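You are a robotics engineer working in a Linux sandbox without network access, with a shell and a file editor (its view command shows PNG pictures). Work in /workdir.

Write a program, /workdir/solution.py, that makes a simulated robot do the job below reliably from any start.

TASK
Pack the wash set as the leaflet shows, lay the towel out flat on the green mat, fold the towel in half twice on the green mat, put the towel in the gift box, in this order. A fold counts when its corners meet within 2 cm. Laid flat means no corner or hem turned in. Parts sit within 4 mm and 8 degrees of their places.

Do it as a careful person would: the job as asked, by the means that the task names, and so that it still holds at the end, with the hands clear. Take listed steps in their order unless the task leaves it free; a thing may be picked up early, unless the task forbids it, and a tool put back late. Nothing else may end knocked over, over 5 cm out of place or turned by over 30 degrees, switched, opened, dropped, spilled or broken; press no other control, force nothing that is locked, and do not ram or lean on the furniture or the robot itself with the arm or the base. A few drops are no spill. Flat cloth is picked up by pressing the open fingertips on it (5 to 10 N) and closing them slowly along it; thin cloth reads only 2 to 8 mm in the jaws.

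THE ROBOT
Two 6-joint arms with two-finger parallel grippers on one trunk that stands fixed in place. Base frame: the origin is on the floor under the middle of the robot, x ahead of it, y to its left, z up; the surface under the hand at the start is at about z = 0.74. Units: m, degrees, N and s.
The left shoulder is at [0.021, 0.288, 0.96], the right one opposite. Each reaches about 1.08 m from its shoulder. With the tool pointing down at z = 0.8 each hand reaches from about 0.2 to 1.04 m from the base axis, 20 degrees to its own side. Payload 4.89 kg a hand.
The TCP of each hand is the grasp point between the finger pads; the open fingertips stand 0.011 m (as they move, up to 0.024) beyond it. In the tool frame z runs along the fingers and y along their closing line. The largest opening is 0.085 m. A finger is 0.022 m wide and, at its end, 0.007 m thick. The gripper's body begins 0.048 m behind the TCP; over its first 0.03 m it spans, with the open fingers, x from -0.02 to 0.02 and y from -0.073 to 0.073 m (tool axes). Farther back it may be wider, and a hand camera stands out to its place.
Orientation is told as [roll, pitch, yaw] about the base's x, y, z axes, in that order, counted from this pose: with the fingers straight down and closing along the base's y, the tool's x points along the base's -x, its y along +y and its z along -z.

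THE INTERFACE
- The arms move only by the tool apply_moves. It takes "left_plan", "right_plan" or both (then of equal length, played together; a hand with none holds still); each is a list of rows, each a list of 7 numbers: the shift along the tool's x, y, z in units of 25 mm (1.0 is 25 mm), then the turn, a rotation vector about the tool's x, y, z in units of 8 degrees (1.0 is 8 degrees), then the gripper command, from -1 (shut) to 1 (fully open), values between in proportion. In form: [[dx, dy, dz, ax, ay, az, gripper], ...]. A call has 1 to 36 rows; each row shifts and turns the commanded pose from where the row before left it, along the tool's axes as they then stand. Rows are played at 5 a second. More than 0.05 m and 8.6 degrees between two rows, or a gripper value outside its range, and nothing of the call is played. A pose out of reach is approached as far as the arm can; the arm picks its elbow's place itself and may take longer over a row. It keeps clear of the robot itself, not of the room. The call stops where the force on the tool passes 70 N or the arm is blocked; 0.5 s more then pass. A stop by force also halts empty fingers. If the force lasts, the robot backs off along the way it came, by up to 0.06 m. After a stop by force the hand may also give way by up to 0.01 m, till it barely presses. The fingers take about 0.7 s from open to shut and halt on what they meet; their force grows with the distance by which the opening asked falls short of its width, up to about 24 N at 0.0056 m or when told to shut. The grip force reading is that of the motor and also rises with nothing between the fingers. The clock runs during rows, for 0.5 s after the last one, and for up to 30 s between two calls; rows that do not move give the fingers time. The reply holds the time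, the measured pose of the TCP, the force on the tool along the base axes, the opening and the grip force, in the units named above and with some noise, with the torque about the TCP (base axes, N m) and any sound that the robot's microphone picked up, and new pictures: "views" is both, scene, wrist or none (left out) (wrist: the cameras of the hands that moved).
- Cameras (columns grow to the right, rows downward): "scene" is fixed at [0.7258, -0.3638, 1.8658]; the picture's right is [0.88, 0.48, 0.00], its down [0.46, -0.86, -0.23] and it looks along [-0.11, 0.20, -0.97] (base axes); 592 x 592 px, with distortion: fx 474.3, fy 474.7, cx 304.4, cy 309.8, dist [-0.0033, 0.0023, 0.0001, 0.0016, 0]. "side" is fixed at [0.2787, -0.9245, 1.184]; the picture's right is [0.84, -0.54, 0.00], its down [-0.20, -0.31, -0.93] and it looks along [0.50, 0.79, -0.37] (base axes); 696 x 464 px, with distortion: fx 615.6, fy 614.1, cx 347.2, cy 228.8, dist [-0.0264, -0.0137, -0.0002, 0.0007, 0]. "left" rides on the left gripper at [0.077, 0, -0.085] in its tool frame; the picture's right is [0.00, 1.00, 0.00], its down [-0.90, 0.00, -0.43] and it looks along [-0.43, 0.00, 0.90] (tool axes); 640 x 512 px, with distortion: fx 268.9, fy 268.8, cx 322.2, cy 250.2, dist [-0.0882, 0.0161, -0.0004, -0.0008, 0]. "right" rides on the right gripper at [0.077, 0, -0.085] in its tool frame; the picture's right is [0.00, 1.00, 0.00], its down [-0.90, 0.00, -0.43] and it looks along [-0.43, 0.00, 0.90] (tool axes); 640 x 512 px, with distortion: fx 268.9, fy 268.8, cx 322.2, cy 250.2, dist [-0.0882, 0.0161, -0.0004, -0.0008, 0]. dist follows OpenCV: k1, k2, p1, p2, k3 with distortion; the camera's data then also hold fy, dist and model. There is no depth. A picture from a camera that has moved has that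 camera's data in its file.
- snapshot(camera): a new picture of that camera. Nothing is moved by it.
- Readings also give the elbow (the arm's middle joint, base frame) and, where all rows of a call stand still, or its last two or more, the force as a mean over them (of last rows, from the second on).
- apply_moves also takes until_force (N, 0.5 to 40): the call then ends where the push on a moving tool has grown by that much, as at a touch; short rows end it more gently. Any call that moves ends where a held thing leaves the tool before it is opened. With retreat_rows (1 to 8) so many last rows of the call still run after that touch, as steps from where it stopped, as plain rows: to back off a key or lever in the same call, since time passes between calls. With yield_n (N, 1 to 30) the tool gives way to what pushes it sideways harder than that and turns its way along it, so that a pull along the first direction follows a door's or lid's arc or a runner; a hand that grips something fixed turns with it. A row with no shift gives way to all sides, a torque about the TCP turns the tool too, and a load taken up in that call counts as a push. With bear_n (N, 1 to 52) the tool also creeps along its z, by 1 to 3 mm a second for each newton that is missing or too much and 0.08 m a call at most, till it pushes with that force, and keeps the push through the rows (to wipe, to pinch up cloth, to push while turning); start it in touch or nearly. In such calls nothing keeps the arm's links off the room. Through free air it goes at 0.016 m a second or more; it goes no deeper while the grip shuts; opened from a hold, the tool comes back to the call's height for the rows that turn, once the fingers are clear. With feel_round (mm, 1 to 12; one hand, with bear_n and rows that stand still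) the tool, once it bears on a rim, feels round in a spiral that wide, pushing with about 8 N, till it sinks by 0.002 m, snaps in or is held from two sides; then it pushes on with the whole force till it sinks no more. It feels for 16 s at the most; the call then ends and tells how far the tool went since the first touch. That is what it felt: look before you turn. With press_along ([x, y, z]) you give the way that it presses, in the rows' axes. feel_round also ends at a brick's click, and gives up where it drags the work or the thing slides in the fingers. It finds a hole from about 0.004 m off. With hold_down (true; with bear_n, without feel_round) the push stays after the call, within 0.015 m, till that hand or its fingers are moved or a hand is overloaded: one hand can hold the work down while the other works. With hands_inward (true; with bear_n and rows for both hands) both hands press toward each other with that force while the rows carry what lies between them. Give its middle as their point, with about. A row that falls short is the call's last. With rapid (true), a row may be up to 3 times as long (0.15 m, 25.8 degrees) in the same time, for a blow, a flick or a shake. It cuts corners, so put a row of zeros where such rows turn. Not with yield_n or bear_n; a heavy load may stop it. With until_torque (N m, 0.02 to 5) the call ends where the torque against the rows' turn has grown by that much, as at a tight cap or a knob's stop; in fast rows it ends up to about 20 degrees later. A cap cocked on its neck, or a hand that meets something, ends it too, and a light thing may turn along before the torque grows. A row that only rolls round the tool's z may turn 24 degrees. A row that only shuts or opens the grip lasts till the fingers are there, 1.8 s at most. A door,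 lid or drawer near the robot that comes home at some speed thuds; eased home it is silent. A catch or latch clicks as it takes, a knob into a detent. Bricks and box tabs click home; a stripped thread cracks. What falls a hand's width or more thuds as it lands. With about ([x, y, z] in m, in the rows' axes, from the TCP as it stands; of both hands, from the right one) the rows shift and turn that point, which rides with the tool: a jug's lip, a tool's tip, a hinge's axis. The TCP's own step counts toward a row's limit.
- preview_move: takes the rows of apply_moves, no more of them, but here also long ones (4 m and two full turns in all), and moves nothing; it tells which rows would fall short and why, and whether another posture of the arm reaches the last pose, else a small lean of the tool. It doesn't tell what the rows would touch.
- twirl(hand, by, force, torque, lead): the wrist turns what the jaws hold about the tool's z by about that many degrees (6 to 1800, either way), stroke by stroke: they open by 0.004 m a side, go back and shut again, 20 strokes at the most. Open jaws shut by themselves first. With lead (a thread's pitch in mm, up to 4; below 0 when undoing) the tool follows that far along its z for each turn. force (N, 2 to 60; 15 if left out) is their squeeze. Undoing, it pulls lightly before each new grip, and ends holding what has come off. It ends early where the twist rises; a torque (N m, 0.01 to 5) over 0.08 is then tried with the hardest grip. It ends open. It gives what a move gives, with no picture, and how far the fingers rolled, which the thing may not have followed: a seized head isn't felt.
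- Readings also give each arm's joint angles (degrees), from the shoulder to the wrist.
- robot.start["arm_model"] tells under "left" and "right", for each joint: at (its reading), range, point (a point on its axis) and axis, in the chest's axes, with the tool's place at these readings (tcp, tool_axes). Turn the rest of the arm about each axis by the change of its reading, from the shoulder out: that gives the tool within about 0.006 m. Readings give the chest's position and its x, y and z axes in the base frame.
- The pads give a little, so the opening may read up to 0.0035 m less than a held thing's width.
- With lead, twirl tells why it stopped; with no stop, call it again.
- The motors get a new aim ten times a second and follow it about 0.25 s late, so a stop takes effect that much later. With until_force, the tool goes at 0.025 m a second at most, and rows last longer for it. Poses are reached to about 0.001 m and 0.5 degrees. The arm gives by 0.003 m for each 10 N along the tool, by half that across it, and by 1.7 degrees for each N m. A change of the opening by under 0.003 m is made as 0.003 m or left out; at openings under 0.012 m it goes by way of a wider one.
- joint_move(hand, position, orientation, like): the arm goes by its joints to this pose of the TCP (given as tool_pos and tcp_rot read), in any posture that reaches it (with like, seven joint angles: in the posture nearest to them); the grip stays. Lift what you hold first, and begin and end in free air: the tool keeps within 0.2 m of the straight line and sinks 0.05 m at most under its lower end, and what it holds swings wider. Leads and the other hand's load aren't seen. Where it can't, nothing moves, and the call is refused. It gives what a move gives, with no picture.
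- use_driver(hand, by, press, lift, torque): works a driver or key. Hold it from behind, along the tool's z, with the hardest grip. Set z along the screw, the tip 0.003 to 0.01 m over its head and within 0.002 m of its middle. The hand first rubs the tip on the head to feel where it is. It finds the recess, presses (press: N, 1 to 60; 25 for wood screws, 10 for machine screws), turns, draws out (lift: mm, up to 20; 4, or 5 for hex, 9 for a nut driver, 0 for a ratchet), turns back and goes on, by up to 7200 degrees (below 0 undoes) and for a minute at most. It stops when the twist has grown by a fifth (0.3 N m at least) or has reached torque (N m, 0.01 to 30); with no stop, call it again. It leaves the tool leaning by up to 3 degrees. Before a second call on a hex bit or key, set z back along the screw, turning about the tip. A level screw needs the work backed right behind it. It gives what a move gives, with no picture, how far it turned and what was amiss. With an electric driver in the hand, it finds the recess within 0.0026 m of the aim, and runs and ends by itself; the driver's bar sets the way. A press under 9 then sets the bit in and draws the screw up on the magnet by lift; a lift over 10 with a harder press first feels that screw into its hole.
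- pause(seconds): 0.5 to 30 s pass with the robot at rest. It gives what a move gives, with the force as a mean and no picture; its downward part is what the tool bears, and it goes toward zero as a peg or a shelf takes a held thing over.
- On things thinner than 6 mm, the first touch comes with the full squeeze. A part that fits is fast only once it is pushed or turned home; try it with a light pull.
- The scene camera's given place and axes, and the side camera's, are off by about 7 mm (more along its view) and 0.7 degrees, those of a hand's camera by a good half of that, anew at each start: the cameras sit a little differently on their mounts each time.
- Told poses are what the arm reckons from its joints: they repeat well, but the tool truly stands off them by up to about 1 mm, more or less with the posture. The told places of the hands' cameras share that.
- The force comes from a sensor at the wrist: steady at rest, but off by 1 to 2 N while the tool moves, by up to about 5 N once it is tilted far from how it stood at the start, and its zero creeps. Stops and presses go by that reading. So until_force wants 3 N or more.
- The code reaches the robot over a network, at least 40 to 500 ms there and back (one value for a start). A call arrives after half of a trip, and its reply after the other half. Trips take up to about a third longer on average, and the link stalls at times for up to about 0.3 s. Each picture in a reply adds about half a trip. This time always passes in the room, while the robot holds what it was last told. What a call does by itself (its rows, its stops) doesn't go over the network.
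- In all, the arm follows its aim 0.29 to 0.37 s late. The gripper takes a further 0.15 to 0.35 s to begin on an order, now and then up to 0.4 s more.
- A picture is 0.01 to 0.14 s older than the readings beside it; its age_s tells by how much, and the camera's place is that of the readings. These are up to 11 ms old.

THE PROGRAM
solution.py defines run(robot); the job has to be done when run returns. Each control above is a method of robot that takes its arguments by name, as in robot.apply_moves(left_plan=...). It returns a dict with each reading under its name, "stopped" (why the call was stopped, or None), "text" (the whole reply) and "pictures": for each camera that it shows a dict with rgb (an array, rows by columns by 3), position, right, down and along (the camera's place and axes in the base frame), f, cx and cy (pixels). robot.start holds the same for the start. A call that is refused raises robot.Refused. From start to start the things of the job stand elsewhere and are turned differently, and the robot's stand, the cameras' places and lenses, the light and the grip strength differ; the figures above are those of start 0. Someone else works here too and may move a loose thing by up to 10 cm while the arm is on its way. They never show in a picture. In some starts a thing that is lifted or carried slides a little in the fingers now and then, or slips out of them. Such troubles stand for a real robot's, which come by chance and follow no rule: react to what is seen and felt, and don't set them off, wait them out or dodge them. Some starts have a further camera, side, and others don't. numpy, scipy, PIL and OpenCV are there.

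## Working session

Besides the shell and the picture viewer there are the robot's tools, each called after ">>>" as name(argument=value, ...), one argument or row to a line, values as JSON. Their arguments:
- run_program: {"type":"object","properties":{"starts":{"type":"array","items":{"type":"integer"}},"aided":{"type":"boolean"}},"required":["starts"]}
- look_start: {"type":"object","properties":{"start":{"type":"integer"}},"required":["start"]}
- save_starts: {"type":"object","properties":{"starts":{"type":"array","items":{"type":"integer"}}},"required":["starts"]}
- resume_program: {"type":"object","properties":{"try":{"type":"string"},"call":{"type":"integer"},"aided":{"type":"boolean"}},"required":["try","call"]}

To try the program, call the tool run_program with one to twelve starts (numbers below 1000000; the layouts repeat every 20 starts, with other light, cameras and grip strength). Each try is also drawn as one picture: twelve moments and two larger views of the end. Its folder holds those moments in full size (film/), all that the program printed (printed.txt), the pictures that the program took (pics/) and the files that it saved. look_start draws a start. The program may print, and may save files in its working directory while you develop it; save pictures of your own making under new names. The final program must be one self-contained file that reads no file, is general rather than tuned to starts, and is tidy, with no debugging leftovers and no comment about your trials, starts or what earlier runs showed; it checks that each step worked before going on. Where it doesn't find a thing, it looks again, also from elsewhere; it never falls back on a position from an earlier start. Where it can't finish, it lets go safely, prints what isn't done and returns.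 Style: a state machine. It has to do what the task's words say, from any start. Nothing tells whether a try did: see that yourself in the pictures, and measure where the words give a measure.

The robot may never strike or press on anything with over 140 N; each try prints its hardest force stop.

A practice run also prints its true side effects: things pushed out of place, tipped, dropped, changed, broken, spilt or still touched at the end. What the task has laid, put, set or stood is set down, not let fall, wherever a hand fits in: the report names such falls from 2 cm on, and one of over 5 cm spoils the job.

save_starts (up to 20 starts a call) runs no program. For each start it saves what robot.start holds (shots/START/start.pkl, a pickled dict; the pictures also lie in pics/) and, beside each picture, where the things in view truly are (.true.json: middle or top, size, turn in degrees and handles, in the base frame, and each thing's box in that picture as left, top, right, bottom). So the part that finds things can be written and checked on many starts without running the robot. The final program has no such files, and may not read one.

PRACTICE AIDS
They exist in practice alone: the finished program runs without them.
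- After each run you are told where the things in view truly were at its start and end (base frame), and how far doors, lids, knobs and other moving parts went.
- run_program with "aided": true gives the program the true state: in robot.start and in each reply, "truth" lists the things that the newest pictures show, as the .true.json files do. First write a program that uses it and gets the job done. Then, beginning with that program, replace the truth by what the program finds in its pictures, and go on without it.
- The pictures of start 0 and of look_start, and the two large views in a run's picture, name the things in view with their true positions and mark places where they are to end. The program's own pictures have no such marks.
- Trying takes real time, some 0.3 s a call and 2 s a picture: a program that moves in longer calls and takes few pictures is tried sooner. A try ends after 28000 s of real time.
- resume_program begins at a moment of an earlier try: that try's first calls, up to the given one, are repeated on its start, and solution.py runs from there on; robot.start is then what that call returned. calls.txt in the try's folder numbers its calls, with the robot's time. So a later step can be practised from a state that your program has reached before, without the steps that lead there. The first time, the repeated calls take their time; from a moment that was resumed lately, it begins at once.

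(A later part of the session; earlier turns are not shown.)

View /workdir/runs/030_start205/film.png

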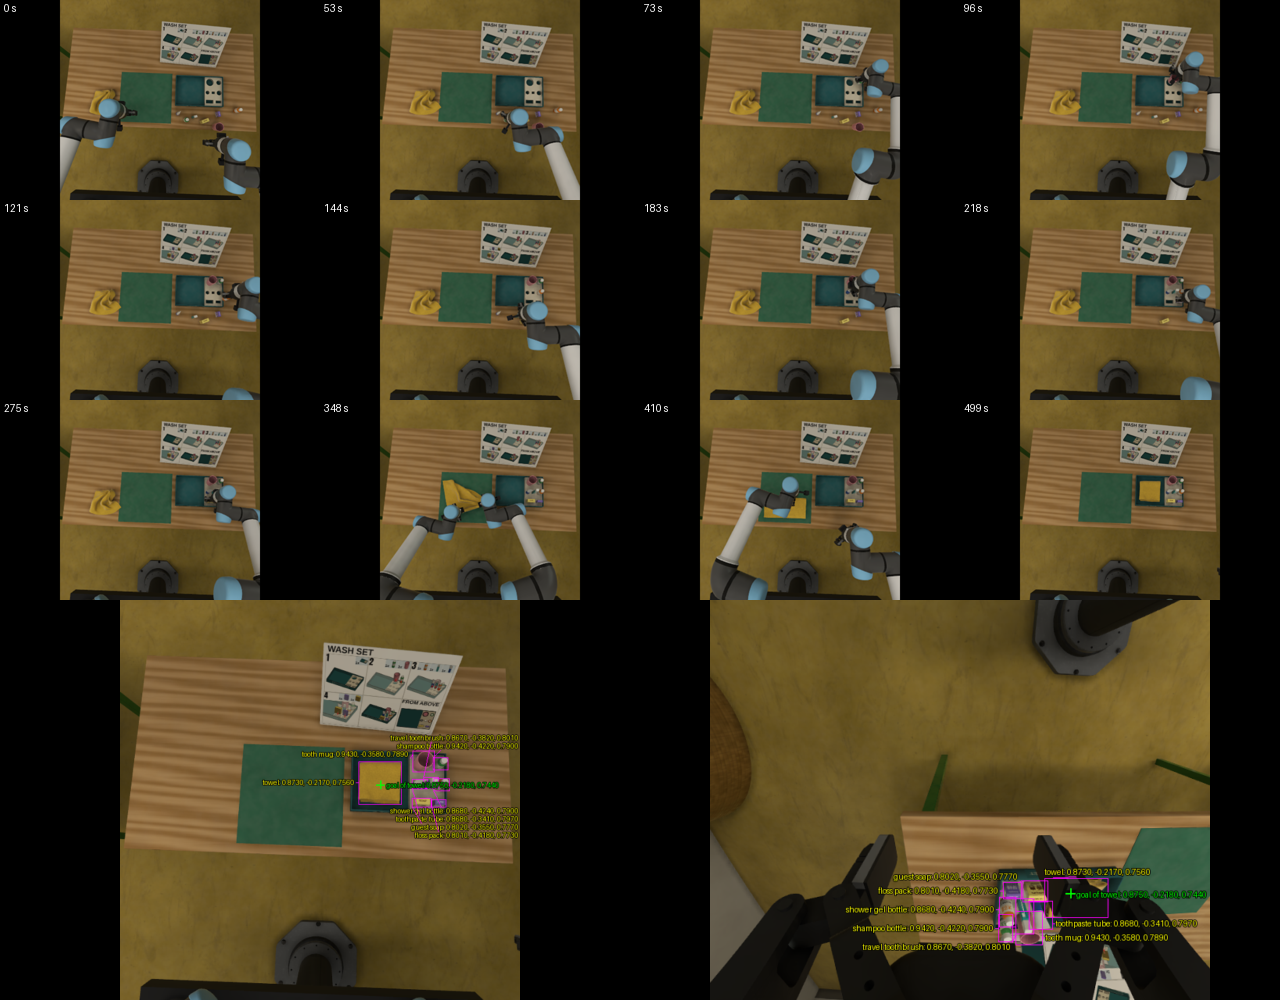

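```bash
cd /workdir; sed -n 620,1230p solution.py
```

```text
        run = np.arange(0.5, ends[-1], max(1.0, ends[-1] / 130))
        k = np.searchsorted(ends, run)
        along = b[k] + (a[k] - b[k]) * ((ends[k] - run) / length[k])[:, None]
        pixels = view.project(p + along @ R.T)[None]
        free = (view.shows(pixels) & (view.sample(covered, pixels) == 0))[0]
        points.append(along[free])
        normals.append((span[k] / length[k, None])[free][:, ::-1] * (1, -1))
        covered |= view.silhouette([p + cloud @ R.T], 1)
    return np.vstack(points), np.vstack(normals)


def climb(score, spread, rounds=9, count=300):
    """Maximises a function of many candidates at once by the cross-entropy method."""
    rng = np.random.default_rng(0)
    mean, cov = np.zeros(len(spread)), np.diag(np.square(spread))
    for _ in range(rounds):
        tried = rng.multivariate_normal(mean, cov, count, check_valid='ignore')
        best = tried[np.argsort(-score(tried))[:count // 10]]
        mean, cov = best.mean(axis=0), 1.8 * np.cov(best.T)
    return mean


def fit_item(item, sightings, spread, pivot=0.0, stiffness=0.002):
    """Fits the item's outline to the pictures' edges.

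    Each sighting is a view and the item's supposed pose in it. `spread` tells how far the item may
    be shifted (mm) and turned (degrees, about a point `pivot` up its axis) in its own axes.
    Returns the pose relative to the supposed one, and the mean strength of the edges found.
    """
    spread = np.array(spread, float)
    images = [cv2.GaussianBlur(view.rgb.astype(np.float32), (0, 0), 0.7) for view, _ in sightings]

    def poses(x):
        R = Rotation.from_rotvec(x[:, 3:], degrees=True).as_matrix()
        return x[:, :3] / 1000 + pivot * (UP - R[:, :, 2]), R

    def strength(x, gap):
        shift, spin = poses(x)
        found = []
        for (view, (p, R)), image, (points, normals) in zip(sightings, images, outlines):
            if len(points):
                pixels = view.project(p + (shift[:, None] + points @ spin.transpose(0, 2, 1)) @ R.T)
                outer, inner = (view.sample(image, pixels + normals * side) for side in (gap, -gap))
                contrast = np.linalg.norm(outer - inner, axis=-1) / (np.linalg.norm(outer + inner, axis=-1) + 60)
                found.append(contrast / (contrast + 0.1))
        return np.hstack(found).mean(axis=1) if found else np.zeros(len(x))

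    x = np.zeros(6)
    for share, gap in ((1.0, 2.0), (0.3, 1.0)):
        (shift,), (spin,) = poses(x[None])
        outlines = [outline_of(item, compose(pose, (shift, spin)), view) for view, pose in sightings]
        x = x + climb(lambda dx: strength(x + dx, gap)
                      - stiffness * np.square((x + dx) / (spread + 1e-6)).sum(axis=1), spread * share)
    (shift,), (spin,) = poses(x[None])
    return (shift, spin), strength(x[None], 1.0)[0]


# Middle and spread of each colour as log(red/green), log(blue/green), counted from the insert's.
COLOURS = {
    'pink': ((0.44, 0.14), (0.1, 0.11)), 'green': ((-0.6, -0.55), (0.3, 0.22)),
    'orange': ((0.6, -0.9), (0.17, 0.35)), 'blue': ((-0.3, 0.58), (0.3, 0.25)),
    'purple': ((0.12, 0.56), (0.08, 0.16)), 'teal': ((-0.8, 0.04), (0.25, 0.07)),
    'yellow': ((0.05, -0.48), (0.05, 0.09)), 'white': ((-0.03, 0.05), (0.07, 0.11)),
}


def chroma(rgb):
    level = np.log(np.asarray(rgb, np.float32) + 5)
    return level[..., ::2] - level[..., 1:2]


def likeness(view, colour, white):
    middle, spread = COLOURS[colour]
    rgb = cv2.GaussianBlur(view.rgb, (0, 0), 0.8)
    overexposed = rgb.max(axis=-1, keepdims=True) > 235
    off = (chroma(rgb) - white - middle) / spread / np.where(overexposed, 1.8, 1.0)
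    return np.exp(-0.5 * np.square(off).sum(axis=-1) ** 2 / 4).astype(np.float32)


def skin(item):
    """Points on the item's surface, their normals, and which of them are white."""
    rows = []
    for low, high, colour in item.bands:
        for z in np.linspace(low, high, max(2, round((high - low) / 0.012))):
            half = item.girth(z)
            for point in item.ring(z, *half, count=12):
                slope = np.sign(point[:2]) * abs(point[:2] / half) ** (min(item.squareness, 6) - 1) / half
                rows.append((point * (0.92, 0.92, 1), at_height(unit(slope), 0.0), colour == 'white'))
    if item.lid:
        rows += [(point, UP, item.lid == 'white') for point in item.ring(*item.rings[-1] * (1, 0.7, 0.7), count=6)]
    return [np.array(column) for column in zip(*rows)]


class Finder:
    """Looks for an item by its colours in a set of views; given the box's pose, it disregards the box's."""

    def __init__(self, item, views, white, box=None):
        self.item, self.views, self.box = item, views, box
        self.skin = skin(item)
        self.maps = [np.dstack([likeness(view, colour, white) for colour in (item.bands[0][2], 'white')])
                     for view in views]

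    def match(self, feet, R):
        """How well the item, turned by R, would fit the colours with its foot at each place."""
        points, normals, is_white = self.skin
        normals = normals @ R.T
        points = feet[:, None] + points @ R.T
        sums = np.zeros((2, 3, len(feet)))
        for view, maps in zip(self.views, self.maps):
            rays = view.position - points
            facing = (rays * normals).sum(axis=-1) / np.linalg.norm(rays, axis=-1)
            on, beside = view.project(points), view.project(points + 0.006 * normals)
            front, flank = np.maximum(facing, 0) * view.shows(on), (abs(facing) < 0.3) * view.shows(beside)
            own = view.sample(maps, on)
            for z in (TABLE, BOX_RIM) if self.box is not None else ():
                crossing = points + rays * (z - points[..., 2:]) / rays[..., 2:]
                own[(points[..., 2] < BOX_RIM) & within(to_local(self.box, crossing), (0, 0), BOX_HALF)] = 0
            for k, (weight, value) in enumerate(((front * ~is_white, own[..., 0]), (front * is_white, own[..., 1]),
                                                 (flank * ~is_white, view.sample(maps, beside)[..., 0]))):
                sums[:, k] += (weight * value).sum(axis=1), weight.sum(axis=1)
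        tinted, white, spill = sums[0] / (sums[1] + 0.3)
        return (tinted - 0.7 * spill) * (0.4 + 0.6 * white if is_white.any() else 1.0)

    def refine(self, pose, reach):
        """Fits a pose that rests on the table to the edges; returns it with its merit (up to 1)."""
        level = np.round(abs(pose[1][2]))
        swing = 0 if self.item.is_round and level[2] else 2 * reach
        change, edges = fit_item(self.item, [(view, pose) for view in self.views],
                                 [*(reach * (1 - level)), *(swing * level)], self.item.height / 2)
        pose = compose(pose, change)
        return pose, edges * max(self.match(pose[0][None], pose[1])[0], 0) ** 0.5

    def best_fit(self, poses):
        return self.refine(max((self.refine(pose, 5.0) for pose in poses), key=lambda fit: fit[1])[0], 2.0)

    def guesses(self, spots, attitudes):
        """Score, foot and rotation for each attitude, with the item's middle over each spot."""
        for R, middle in attitudes:
            feet = at_height(spots, TABLE + middle) - R[:, 2] * self.item.height / 2
            yield self.match(feet, R), feet, R

    def search(self, spots, attitudes):
        """The best pose over one of the spots; an attitude is a rotation and the middle's height."""
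        spots = spots.reshape(-1, 2)
        likely = np.max([guess[0] for guess in self.guesses(spots, attitudes[::3])], axis=0)
        options = []
        for _ in range(5):
            peak = spots[likely.argmax()]
            likely[np.linalg.norm(spots - peak, axis=-1) < 0.04] = -1
            near = grid_round(peak, (0.012, 0.012), 0.002).reshape(-1, 2)
            found = [(scores.max(), feet[scores.argmax()], R) for scores, feet, R in self.guesses(near, attitudes)]
            options += sorted(found, key=lambda option: -option[0])[:2]
        top = max(option[0] for option in options)
        return self.best_fit([option[1:] for option in options if option[0] >= top - 0.6 * abs(top)])

    def standing(self, spots):
        yaws = (0,) if self.item.is_round else range(0, 180, 15)
        (foot, axes), _ = self.search(spots, [(turn(UP, yaw), self.item.height / 2) for yaw in yaws])
        return self.best_fit([(foot, turn(UP, yaw) @ axes) for yaw in yaws[::2]])

    def lying(self, spots):
        half_x, half_y = self.item.girth(self.item.height / 2)
        sides = [(turn((1, 0, 0), 90), half_y), (turn((0, 1, 0), 90), half_x)][:1 if self.item.is_round else 2]
        fits = [self.search(spots, [(turn(UP, yaw) @ R, middle) for yaw in range(0, 360, 10)]) for R, middle in sides]
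        end_for_end = [(foot + axes[:, 2] * self.item.height, turn(UP, 180) @ axes) for (foot, axes), _ in fits]
        return max(*fits, self.best_fit(end_for_end), key=lambda fit: fit[1])


# ---------------------------------------------------------------- seeing the towel

TOWEL = 0.30
LAYER = 0.006
TABLE_EDGE = -0.22        # the table's near edge, counted from the mat's middle


class Outline:
    """The towel's outline from above: points 2 mm apart, anticlockwise."""

    def __init__(self, points):
        points = gaussian_filter1d(points, 1.5, axis=0, mode='wrap')
        area = cv2.contourArea(points.astype(np.float32), True)
        ring = np.vstack([points, points[:1]])[::1 if area > 0 else -1]
        run = np.concatenate([[0], np.cumsum(np.linalg.norm(np.diff(ring, axis=0), axis=1))])
        self.points = np.stack([np.interp(np.arange(0, run[-1], 0.002), run, column) for column in ring.T], axis=1)
        self.area = abs(area)
        moments = cv2.moments(self.points.astype(np.float32) * 1000)
        self.middle = np.array([moments['m10'], moments['m01']]) / moments['m00'] / 1000

    def vertices(self, span=7):
        """Index and turning angle of each outward corner."""
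        before = self.points - np.roll(self.points, span, axis=0)
        after = np.roll(before, -span, axis=0)
        angle = wrap(np.degrees(np.arctan2(*after.T[::-1]) - np.arctan2(*before.T[::-1])))
        peaks = (angle > 25) & (angle >= maximum_filter1d(angle, 2 * span + 1, mode='wrap'))
        return [(i, angle[i]) for i in np.flatnonzero(peaks)]

    def inward(self, i, span=15):
        """The direction that halves the corner at this index."""
        legs = self.points[[i - span, (i + span) % len(self.points)]] - self.points[i]
        return unit(unit(legs[0]) + unit(legs[1]))

    def near_hem(self):
        """Right and left end of the best straight stretch that faces the robot, or None."""
        best = (0.06, None)
        for (i, _), (k, _) in itertools.permutations(self.vertices(), 2):
            stretch = np.roll(self.points, -i, axis=0)[:(k - i) % len(self.points) + 1]
            left, right = stretch[0], stretch[-1]
            length, skew = np.linalg.norm(left - right), abs(wrap(heading(left - right) - 90))
            bow = abs((stretch - right) @ left_of(unit(left - right))).max()
            score = length - 4 * max(bow - 0.007, 0) - skew / 400
            if 0.17 < length < 1.05 * TOWEL and skew < 55 and score > best[0]:
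                best = (score, (right, left))
        return best[1]

    def edge(self, point, inward):
        """Where a finger that comes along `inward` toward this point meets the cloth."""
        offsets = self.points - point
        lane = (abs(offsets @ left_of(inward)) < 0.01) & (np.linalg.norm(offsets, axis=1) < 0.06)
        return point + inward * (offsets[lane] @ inward).min(initial=0.06)

    def corner_poses(self):
        """Near right, far right, far left and near left corner of a rectangle; x and y of each point off it."""
        yaws = wrap(cv2.minAreaRect(self.points.astype(np.float32) * 1000)[2], 90) + np.array([-180, -90, 0, 90])
        return np.array([[*self.points[(self.points @ direction(yaw + 45)).argmax()], yaw] for yaw in yaws])

    def corners(self):
        return self.corner_poses()[:, :2]

    def sides(self):
        """Lengths of the right, far, left and near side."""
        corners = self.corners()
        return np.linalg.norm(np.roll(corners, -1, axis=0) - corners, axis=1)

    def folds(self):
        """0, 1 or 2 for the shape of a flat, a halved or a quartered towel; None for any other."""
        sides = self.sides() / TOWEL
        if self.area < 0.9 * (sides[0] + sides[2]) * (sides[1] + sides[3]) / 4 * TOWEL ** 2:
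            return None
        whole, half = sides > 0.943, (sides > 0.4) & (sides < 0.57)
        if whole.all() and self.area > 0.94 * TOWEL ** 2:
            return 0
        if half[::2].all() and whole[1::2].all():
            return 1
        return 2 if half.all() else None

    def crease(self, ahead):
        """Pose of the middle of the far or else the left side, facing outward, and the length behind it."""
        first, second, third, fourth = np.roll(self.corners(), 0 if ahead else -1, axis=0)
        way = (second + third - first - fourth) / 2
        return np.array([*(second + third) / 2, heading(unit(way) - left_of(unit(third - second)))]), np.linalg.norm(way)

    def depth(self, point):
        """How far inside the outline a point lies."""
        return cv2.pointPolygonTest(self.points.astype(np.float32), tuple(point), True)

    def agrees(self, view, point, z):
        """Whether this view shows the cloth round a point where the outline has it."""
        grid = grid_round(point, (0.036, 0.036), 0.002)
        depth = np.apply_along_axis(self.depth, -1, grid)
        telling = (abs(depth) > 0.008) & view.shows(view.project(at_height(grid, z)))
        return (telling & ((depth > 0) != cloth_mask(view, grid, z))).sum() <= 0.1 * telling.sum()


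def cloth_mask(view, grid, z):
    """Which points of a level grid are yellower than the table."""
    rgb = view.plan(cv2.GaussianBlur(view.rgb.astype(np.float32), (0, 0), 0.6), grid, z)
    red, blue = np.moveaxis(chroma(rgb), -1, 0)
    warm = (red > -0.02) & (rgb[..., 0] > 40) & (view.plan(view.hidden, grid, z) == 0)
    yellow = -red - blue
    wood = np.percentile(yellow[warm], 20) if warm.any() else 0.0
    return warm & (yellow > min(wood + 0.25, 0.55))


def edge_offset(view, point, outward, reach, z):
    """How far outward of this point the cloth's edge lies; zero if the view doesn't show it within reach."""
    lanes = to_base(np.array([*point, heading(outward)]), grid_round((0, 0), (reach, 0.015), 0.001))
    cloth = cloth_mask(view, lanes, z)
    telling = cloth[0] & ~cloth[-1] & view.shows(view.project(at_height(lanes, z))).all(axis=0)
    return reach * (2 * np.median(cloth[:, telling].mean(axis=0)) - 1) if telling.sum() > 5 else 0.0


def layer_corners(view, corner, z):
    """The corners of the single layers near a corner of the outline: where two steps into shade meet."""
    grid = to_base(corner, grid_round((-0.008, -0.008), (0.04, 0.04), 0.0005))
    shade = np.log(view.plan(view.rgb[..., 0].astype(np.float32), grid, z) + 8)
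< truncated lines 286-310 >
...2.contourArea(largest) < 8000:
        return None
    return Outline(grid[largest[:, 0, 1], largest[:, 0, 0]])


# ---------------------------------------------------------------- the job: packing

PARKED = {hand: (np.array([0.42, 0.55 * SIDE[hand], 1.08]), tool(), OPEN) for hand in HANDS}
CRUISE = 0.9              # height of the empty hand over the standing items
CARRY = TABLE + 0.128     # height of a carried item's foot
FOUND = 0.14              # least merit of an item that counts as seen
CRAMPED = 4.0             # cost of a grip that leaves the fingers no room
HOPS = [np.zeros(2)] + [radius * direction(360 * (i * stride) / count)
                        for radius, count, stride in ((0.0012, 6, 1), (0.0023, 11, 4), (0.0034, 16, 7))
                        for i in range(count)]


class Packer:
    """Puts the wash set into its pockets with the right hand.

    A state is a method that acts and returns the next state.
    """

    def __init__(self, robot):
        self.arms = Arms(robot)
        self.tries = {}
        self.box = self.white = self.clearing = None
        self.loose, self.packed = {}, []
        self.name = self.grasp = self.held = None

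    def attempt(self, what, limit):
        """Counts a try at something and gives up when there have been too many."""
        self.tries[what] = self.tries.get(what, 0) + 1
        if self.tries[what] > limit:
            raise Failed(f'could not {what}')
        return self.tries[what] - 1

    def seats(self):
        return {name: seat(self.box, name) for name in self.packed}

    def neighbours(self):
        return {name: pose for name, pose in self.loose.items() if name != self.name}

    def find_box(self):
        arms = self.arms
        count = self.attempt('find the gift box', 5)
        if count == 0:
            views = [View(arms.robot.start['pictures'][camera]) for camera in ('scene', 'right')]
        else:
            lookout = ([0.5 + 0.1 * (count % 2), -0.15 * count, 1.08], tool(), OPEN)
            arms.move(step(left=PARKED['left'], right=lookout))
            views = [arms.look('right'), arms.look('scene')]
        self.box, score = max((search_mark(view, insert_mark(POCKETS)) for view in views), key=lambda r: r[1])
        return self.calibrate if score > 0.58 else self.find_box

    def calibrate(self):
        """Looks at the pockets from several sides, to learn both their place and the camera's."""
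        arms, mark = self.arms, insert_mark(POCKETS)
        arms.move(step(left=PARKED['left'], right=(at_height(to_base(self.box, (-0.1, -0.1)), 0.99), tool(), OPEN)))
        views = [arms.look('right')]
        rough, score = search_mark(views[0], mark, self.box[:2], (0.28, 0.34), 0.002)
        if score < 0.5:
            return self.find_box
        for yaw in (70, 0, -70):
            arms.go('right', (at_height(to_base(rough, (-0.035, -0.104)), CRUISE), tool(yaw), OPEN))
            views.append(arms.look('right'))
        self.box, mount, share = fit_mark(views, mark, rough, (0.009, 0.006, 0.004, 0.002, 0.002), calibrate=True)
        if share < 0.7:
            arms.rise('right', 1.0)
            return self.find_box
        arms.mount['right'] = mount
        bare = to_base(self.box, grid_round((0.025, -0.11), (0.006, 0.04), 0.002))
        self.white = chroma(np.median(views[2].remounted(mount).plan(views[2].rgb, bare, INSERT_TOP), axis=(0, 1)))
        return self.survey

    def survey(self):
        """Finds the items that are still to be packed."""
        arms = self.arms
        count = self.attempt('find the wash set', 14)
        arms.rise('right', CRUISE)
        views = []
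        for y in (-0.22, -0.04, 0.14):
            spot = to_base(self.box, (-0.21 + 0.05 * (count % 3), y + 0.04 * (count % 2)))
            arms.go('right', (at_height(spot, 0.985), tool(), OPEN), speed=0.24)
            views.append(arms.look('right'))
        self.track_box(views[1])
        poses = {name: self.locate(name, views, count) for name in ITEMS if name not in self.packed}
        self.loose = {name: pose for name, pose in poses.items() if pose}
        return self.choose_item

    def locate(self, name, views, count):
        """The item's pose, or None. One that was missing is looked for in the box as well, every other time."""
        in_box_too = count % 2 and name not in self.loose
        finder = Finder(ITEMS[name], views, self.white, None if in_box_too else self.box)
        if name in self.loose and name != self.name:
            pose, merit = finder.refine(self.loose[name], 2.0)
            if merit > 1.8 * FOUND:
                return pose
        spots = to_base(self.box, grid_round((-0.07, 0.03), (0.22, 0.36), 0.006))
        pose, merit = finder.standing(spots)
        if merit < 1.8 * FOUND:
            fallen = finder.lying(spots)
            pose, merit = fallen if fallen[1] > 1.4 * merit else (pose, merit)
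        return pose if merit > FOUND else None

    def track_box(self, view, held=()):
        """Updates the box's pose from the empty pockets, or else from its rim; False if it isn't seen."""
        view = view.remounted(self.arms.mount['right'])
        view.hide([*held, *(cloud for name, pose in self.seats().items() for cloud in body_of(ITEMS[name], pose))], 2)
        empty = [name for name in POCKETS if name not in self.packed]
        mark = insert_mark(empty) if empty else BOX
        reaches = np.array([0.008, 0.005, 0.003, 0.002, 0.0015]) * (1 if empty else 2.5)
        box, _, share = fit_mark([view], mark, self.box, reaches[1:])
        if share < 0.6:
            rough, _ = search_mark(view, mark, self.box[:2], (0.26, 0.32), 0.002)
            box, _, share = fit_mark([view], mark, rough, reaches)
        if share >= 0.6:
            self.box = box
        return share >= 0.6

    def choose_item(self):
        due = [[name for name in names if name not in self.packed] for names in LEAFLET_STEPS]
        if not any(due):
            return self.after_packing
        seen = [name for name in next(filter(None, due)) if name in self.loose]
        if not seen:
            return self.survey
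        self.name = max(seen, key=lambda name: stands(self.loose[name]))
        return self.approach if stands(self.loose[self.name]) else self.find_clearing

    def plan(self):
        """Chooses a grip and returns the hand's pose for it; None if the item is out of reach."""
        goal = seat(self.box, self.name)
        self.grasp = plan_grasp(self.name, self.loose[self.name], goal, self.neighbours(), self.seats())
        return self.grasp and self.grasp.hand_pose(self.loose[self.name][0], self.grasp.pick_yaw)

    def approach(self):
        """Hovers over the item and makes sure that it and its neighbours are still there."""
        arms = self.arms
        count = self.attempt(f'take the {self.name}', 6)
        pose = self.plan()
        if not pose:
            return self.survey
        arms.rise('right', CRUISE)
        arms.go('right', (at_height(pose[0], CRUISE), pose[1], self.grasp.width + JAW_PLAY), speed=0.24)
        view = arms.look('right')
        if not self.confirm(view, 2.0):
            return self.survey
        for name, other in self.neighbours().items():
            near = np.linalg.norm(other[0] - self.loose[self.name][0]) < 0.12
            in_sight = view.shows(view.project(np.vstack(body_of(ITEMS[name], other)))[None]).mean() > 0.8
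            if count == 0 and near and in_sight and Finder(ITEMS[name], [view], self.white).refine(other, 1.0)[1] < 0.06:
                return self.survey
        return self.take

    def confirm(self, view, reach):
        """Measures the item's pose anew; False if it isn't about where it was thought to be."""
        before = self.loose[self.name]
        self.loose[self.name], merit = Finder(ITEMS[self.name], [view], self.white).refine(before, reach)
        return merit > 0.6 * FOUND and np.linalg.norm(self.loose[self.name][0] - before[0]) < 0.0025 * reach

    def seize(self, p, R, play=JAW_PLAY):
        """Lowers the open jaws round the item and shuts them; True if they hold its width."""
        arms, width = self.arms, self.grasp.width
        arms.go('right', (at_height(p, CRUISE), R, min(width + play, OPEN)))
        if arms.go('right', (p, R, None), speed=0.025, until_force=6):
            arms.grip('right', max(width - 0.009, 0.0))
            if abs(arms.gap('right') - width) < 0.004:
                foot, axes = compose(inverse(arms.pose('right')), self.loose[self.name])
                self.held = (foot * (1, 0, 1), axes)
                return True
            arms.grip('right', width + JAW_PLAY)
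        return False

    def take(self):
        pose = self.plan()
        if not (pose and self.seize(*pose)):
            return self.survey
        if ITEMS[self.name].is_round:
            twist = heading(pose[1][:, 0]) - place_of(self.loose[self.name])[2]
            self.held = compose(self.held, (np.zeros(3), turn(UP, twist)))
        return self.carry

    def holding(self):
        return abs(self.arms.gap('right') - self.grasp.width) < 0.0055

    def hand_for(self, foot, R):
        return foot - R @ self.held[0], R, None

    def sighting(self):
        view = self.arms.look('right')
        return view, self.arms.pose('right')

    def fit_held(self, sightings):
        """Corrects the item's pose in the hand; the jaws leave it least play across themselves."""
        item = ITEMS[self.name]
        across = abs(self.held[1][1, :2]) > 0.7
        spread = [*np.where(across, 0.5, 1.2), 0.8, *np.where(across, 0.5, 0.3), 1.0 - item.is_round]
        views = [(view, compose(hand, self.held)) for view, hand in sightings]
        self.held = compose(self.held, fit_item(item, views, spread, self.grasp.height + 0.01)[0])

    def carry(self):
        """Brings the item over its pocket and measures both there, in the same pictures."""
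        arms, item = self.arms, ITEMS[self.name]
        R = tool(self.grasp.put_yaw, self.grasp.tilt)
        start = compose(arms.aim['right'], self.held)[0]
        goal = seat(self.box, self.name)[0]
        short = to_base(self.box, (min(POCKETS[self.name][0][0] - 0.06, -0.03), POCKETS[self.name][0][1]))
        lifted = arms.shift('right', UP * (CARRY - start[2]), speed=0.12)
        if not (lifted and arms.go('right', self.hand_for(at_height(short, CARRY), R)) and self.holding()):
            return self.lost
        first = self.sighting()
        self.track_box(first[0], body_of(item, compose(first[1], self.held)))
        moved = seat(self.box, self.name)[0] - goal
        if np.linalg.norm(moved) > 0.008:
            self.attempt('reach the gift box', 4)
            return self.carry
        if not arms.go('right', self.hand_for(at_height(goal, INSERT_TOP + 0.04), R), speed=0.12):
            return self.lost
        second = self.sighting()
        self.fit_held([first, second])
        self.track_box(second[0], body_of(item, compose(second[1], self.held)))
        return self.insert

    def depth(self):
        """How far the held item's foot is under the top of the insert."""
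        return INSERT_TOP - compose(self.arms.pose('right'), self.held)[0][2]

    def insert(self):
        """Lowers the item till it touches; where it lands on the pocket's rim, hops a little aside."""
        arms = self.arms
        goal, axes = seat(self.box, self.name)
        R = tool(self.grasp.put_yaw, self.grasp.tilt)
        if not ITEMS[self.name].is_round:
            R = turn(UP, wrap(heading(axes[:, 0]) - heading(R @ self.held[1][:, 0]), 180) / 2) @ R
        arms.go('right', self.hand_for(at_height(goal, INSERT_TOP + 0.018), R), speed=0.06)
        for last, hop in zip([None] + HOPS, HOPS):
            if last is not None:
                arms.shift('right', UP * (0.003 + max(self.depth(), 0)), at_height(hop - last, 0.0), speed=0.02)
            arms.shift('right', UP * (self.depth() - 0.028), speed=0.02, until_force=4)
            if self.holding() and 0.004 < self.depth() < 0.02:
                arms.shift('right', UP * (self.depth() - 0.027), speed=0.015, until_force=12)
            if not self.holding():
                return self.lost
            if self.depth() > 0.01:
                return self.release
        return self.put_back

    def release(self):
        self.arms.grip('right', self.grasp.width + 0.008)
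        self.arms.rise('right', CRUISE - 0.012, speed=0.1)
        del self.loose[self.name]
        return self.check_seat

    def check_seat(self):
        arms = self.arms
        for _ in range(3):
            _, merit = Finder(ITEMS[self.name], [arms.look('right')], self.white).refine(seat(self.box, self.name), 0.7)
            arms.go('right', (at_height(arms.aim['right'][0] - (0.04, 0, 0), CRUISE), None, None))
            if merit > 1.15 * FOUND:
                self.packed.append(self.name)
                return self.choose_item
        return self.survey

    def put_back(self):
        """Stands the item where it was taken, to try again with a fresh grip."""
        arms = self.arms
        foot = self.loose[self.name][0]
        R = tool(self.grasp.pick_yaw, self.grasp.tilt)
        here = compose(arms.aim['right'], self.held)[0]
        arms.go('right', self.hand_for(at_height(here, CARRY), arms.aim['right'][1]),
                self.hand_for(at_height(foot, CARRY), R), self.hand_for(foot + 0.03 * UP, R), speed=0.12)
        return self.lost

    def put_down(self):
        """Lowers the item till it touches, lets go and draws the hand back along the fingers."""
        arms = self.arms
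        lowest = np.vstack(body_of(ITEMS[self.name], compose(arms.pose('right'), self.held)))[:, 2].min()
        arms.shift('right', (TABLE - 0.012 - lowest) * UP, speed=0.02, until_force=3)
        arms.grip('right', min(self.grasp.width + 0.014, OPEN))
        arms.shift('right', -0.05 * arms.aim['right'][1][:, 2], speed=0.08)
        arms.rise('right', CRUISE)

    def lost(self):
        """Frees the hand after a move that has failed, to look at everything anew."""
        if self.holding():
            self.put_down()
        else:
            self.arms.grip('right', self.grasp.width + JAW_PLAY)
        return self.survey

    def find_clearing(self):
        """Picks a bare part of the mat, and a direction across the arm, to lay a fallen item in."""
        arms = self.arms
        self.attempt(f'stand the {self.name} up', 6)
        arms.rise('right', CRUISE)
        arms.go('right', (at_height(to_base(self.box, (-0.2, 0.24)), 0.985), tool(), OPEN), speed=0.24)
        view = arms.look('right')
        wanted = to_base(self.box, (-0.175, 0.27))
        grid = grid_round(wanted, (0.2, 0.2), 0.004)
        itself = view.plan(view.silhouette(body_of(ITEMS[self.name], self.loose[self.name]), 4), grid, MAT_TOP) > 0
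        bare = (redness(view.plan(view.rgb, grid, MAT_TOP)) < -5) & ~within(to_local(self.box, grid), (0, 0), BOX_HALF)
```

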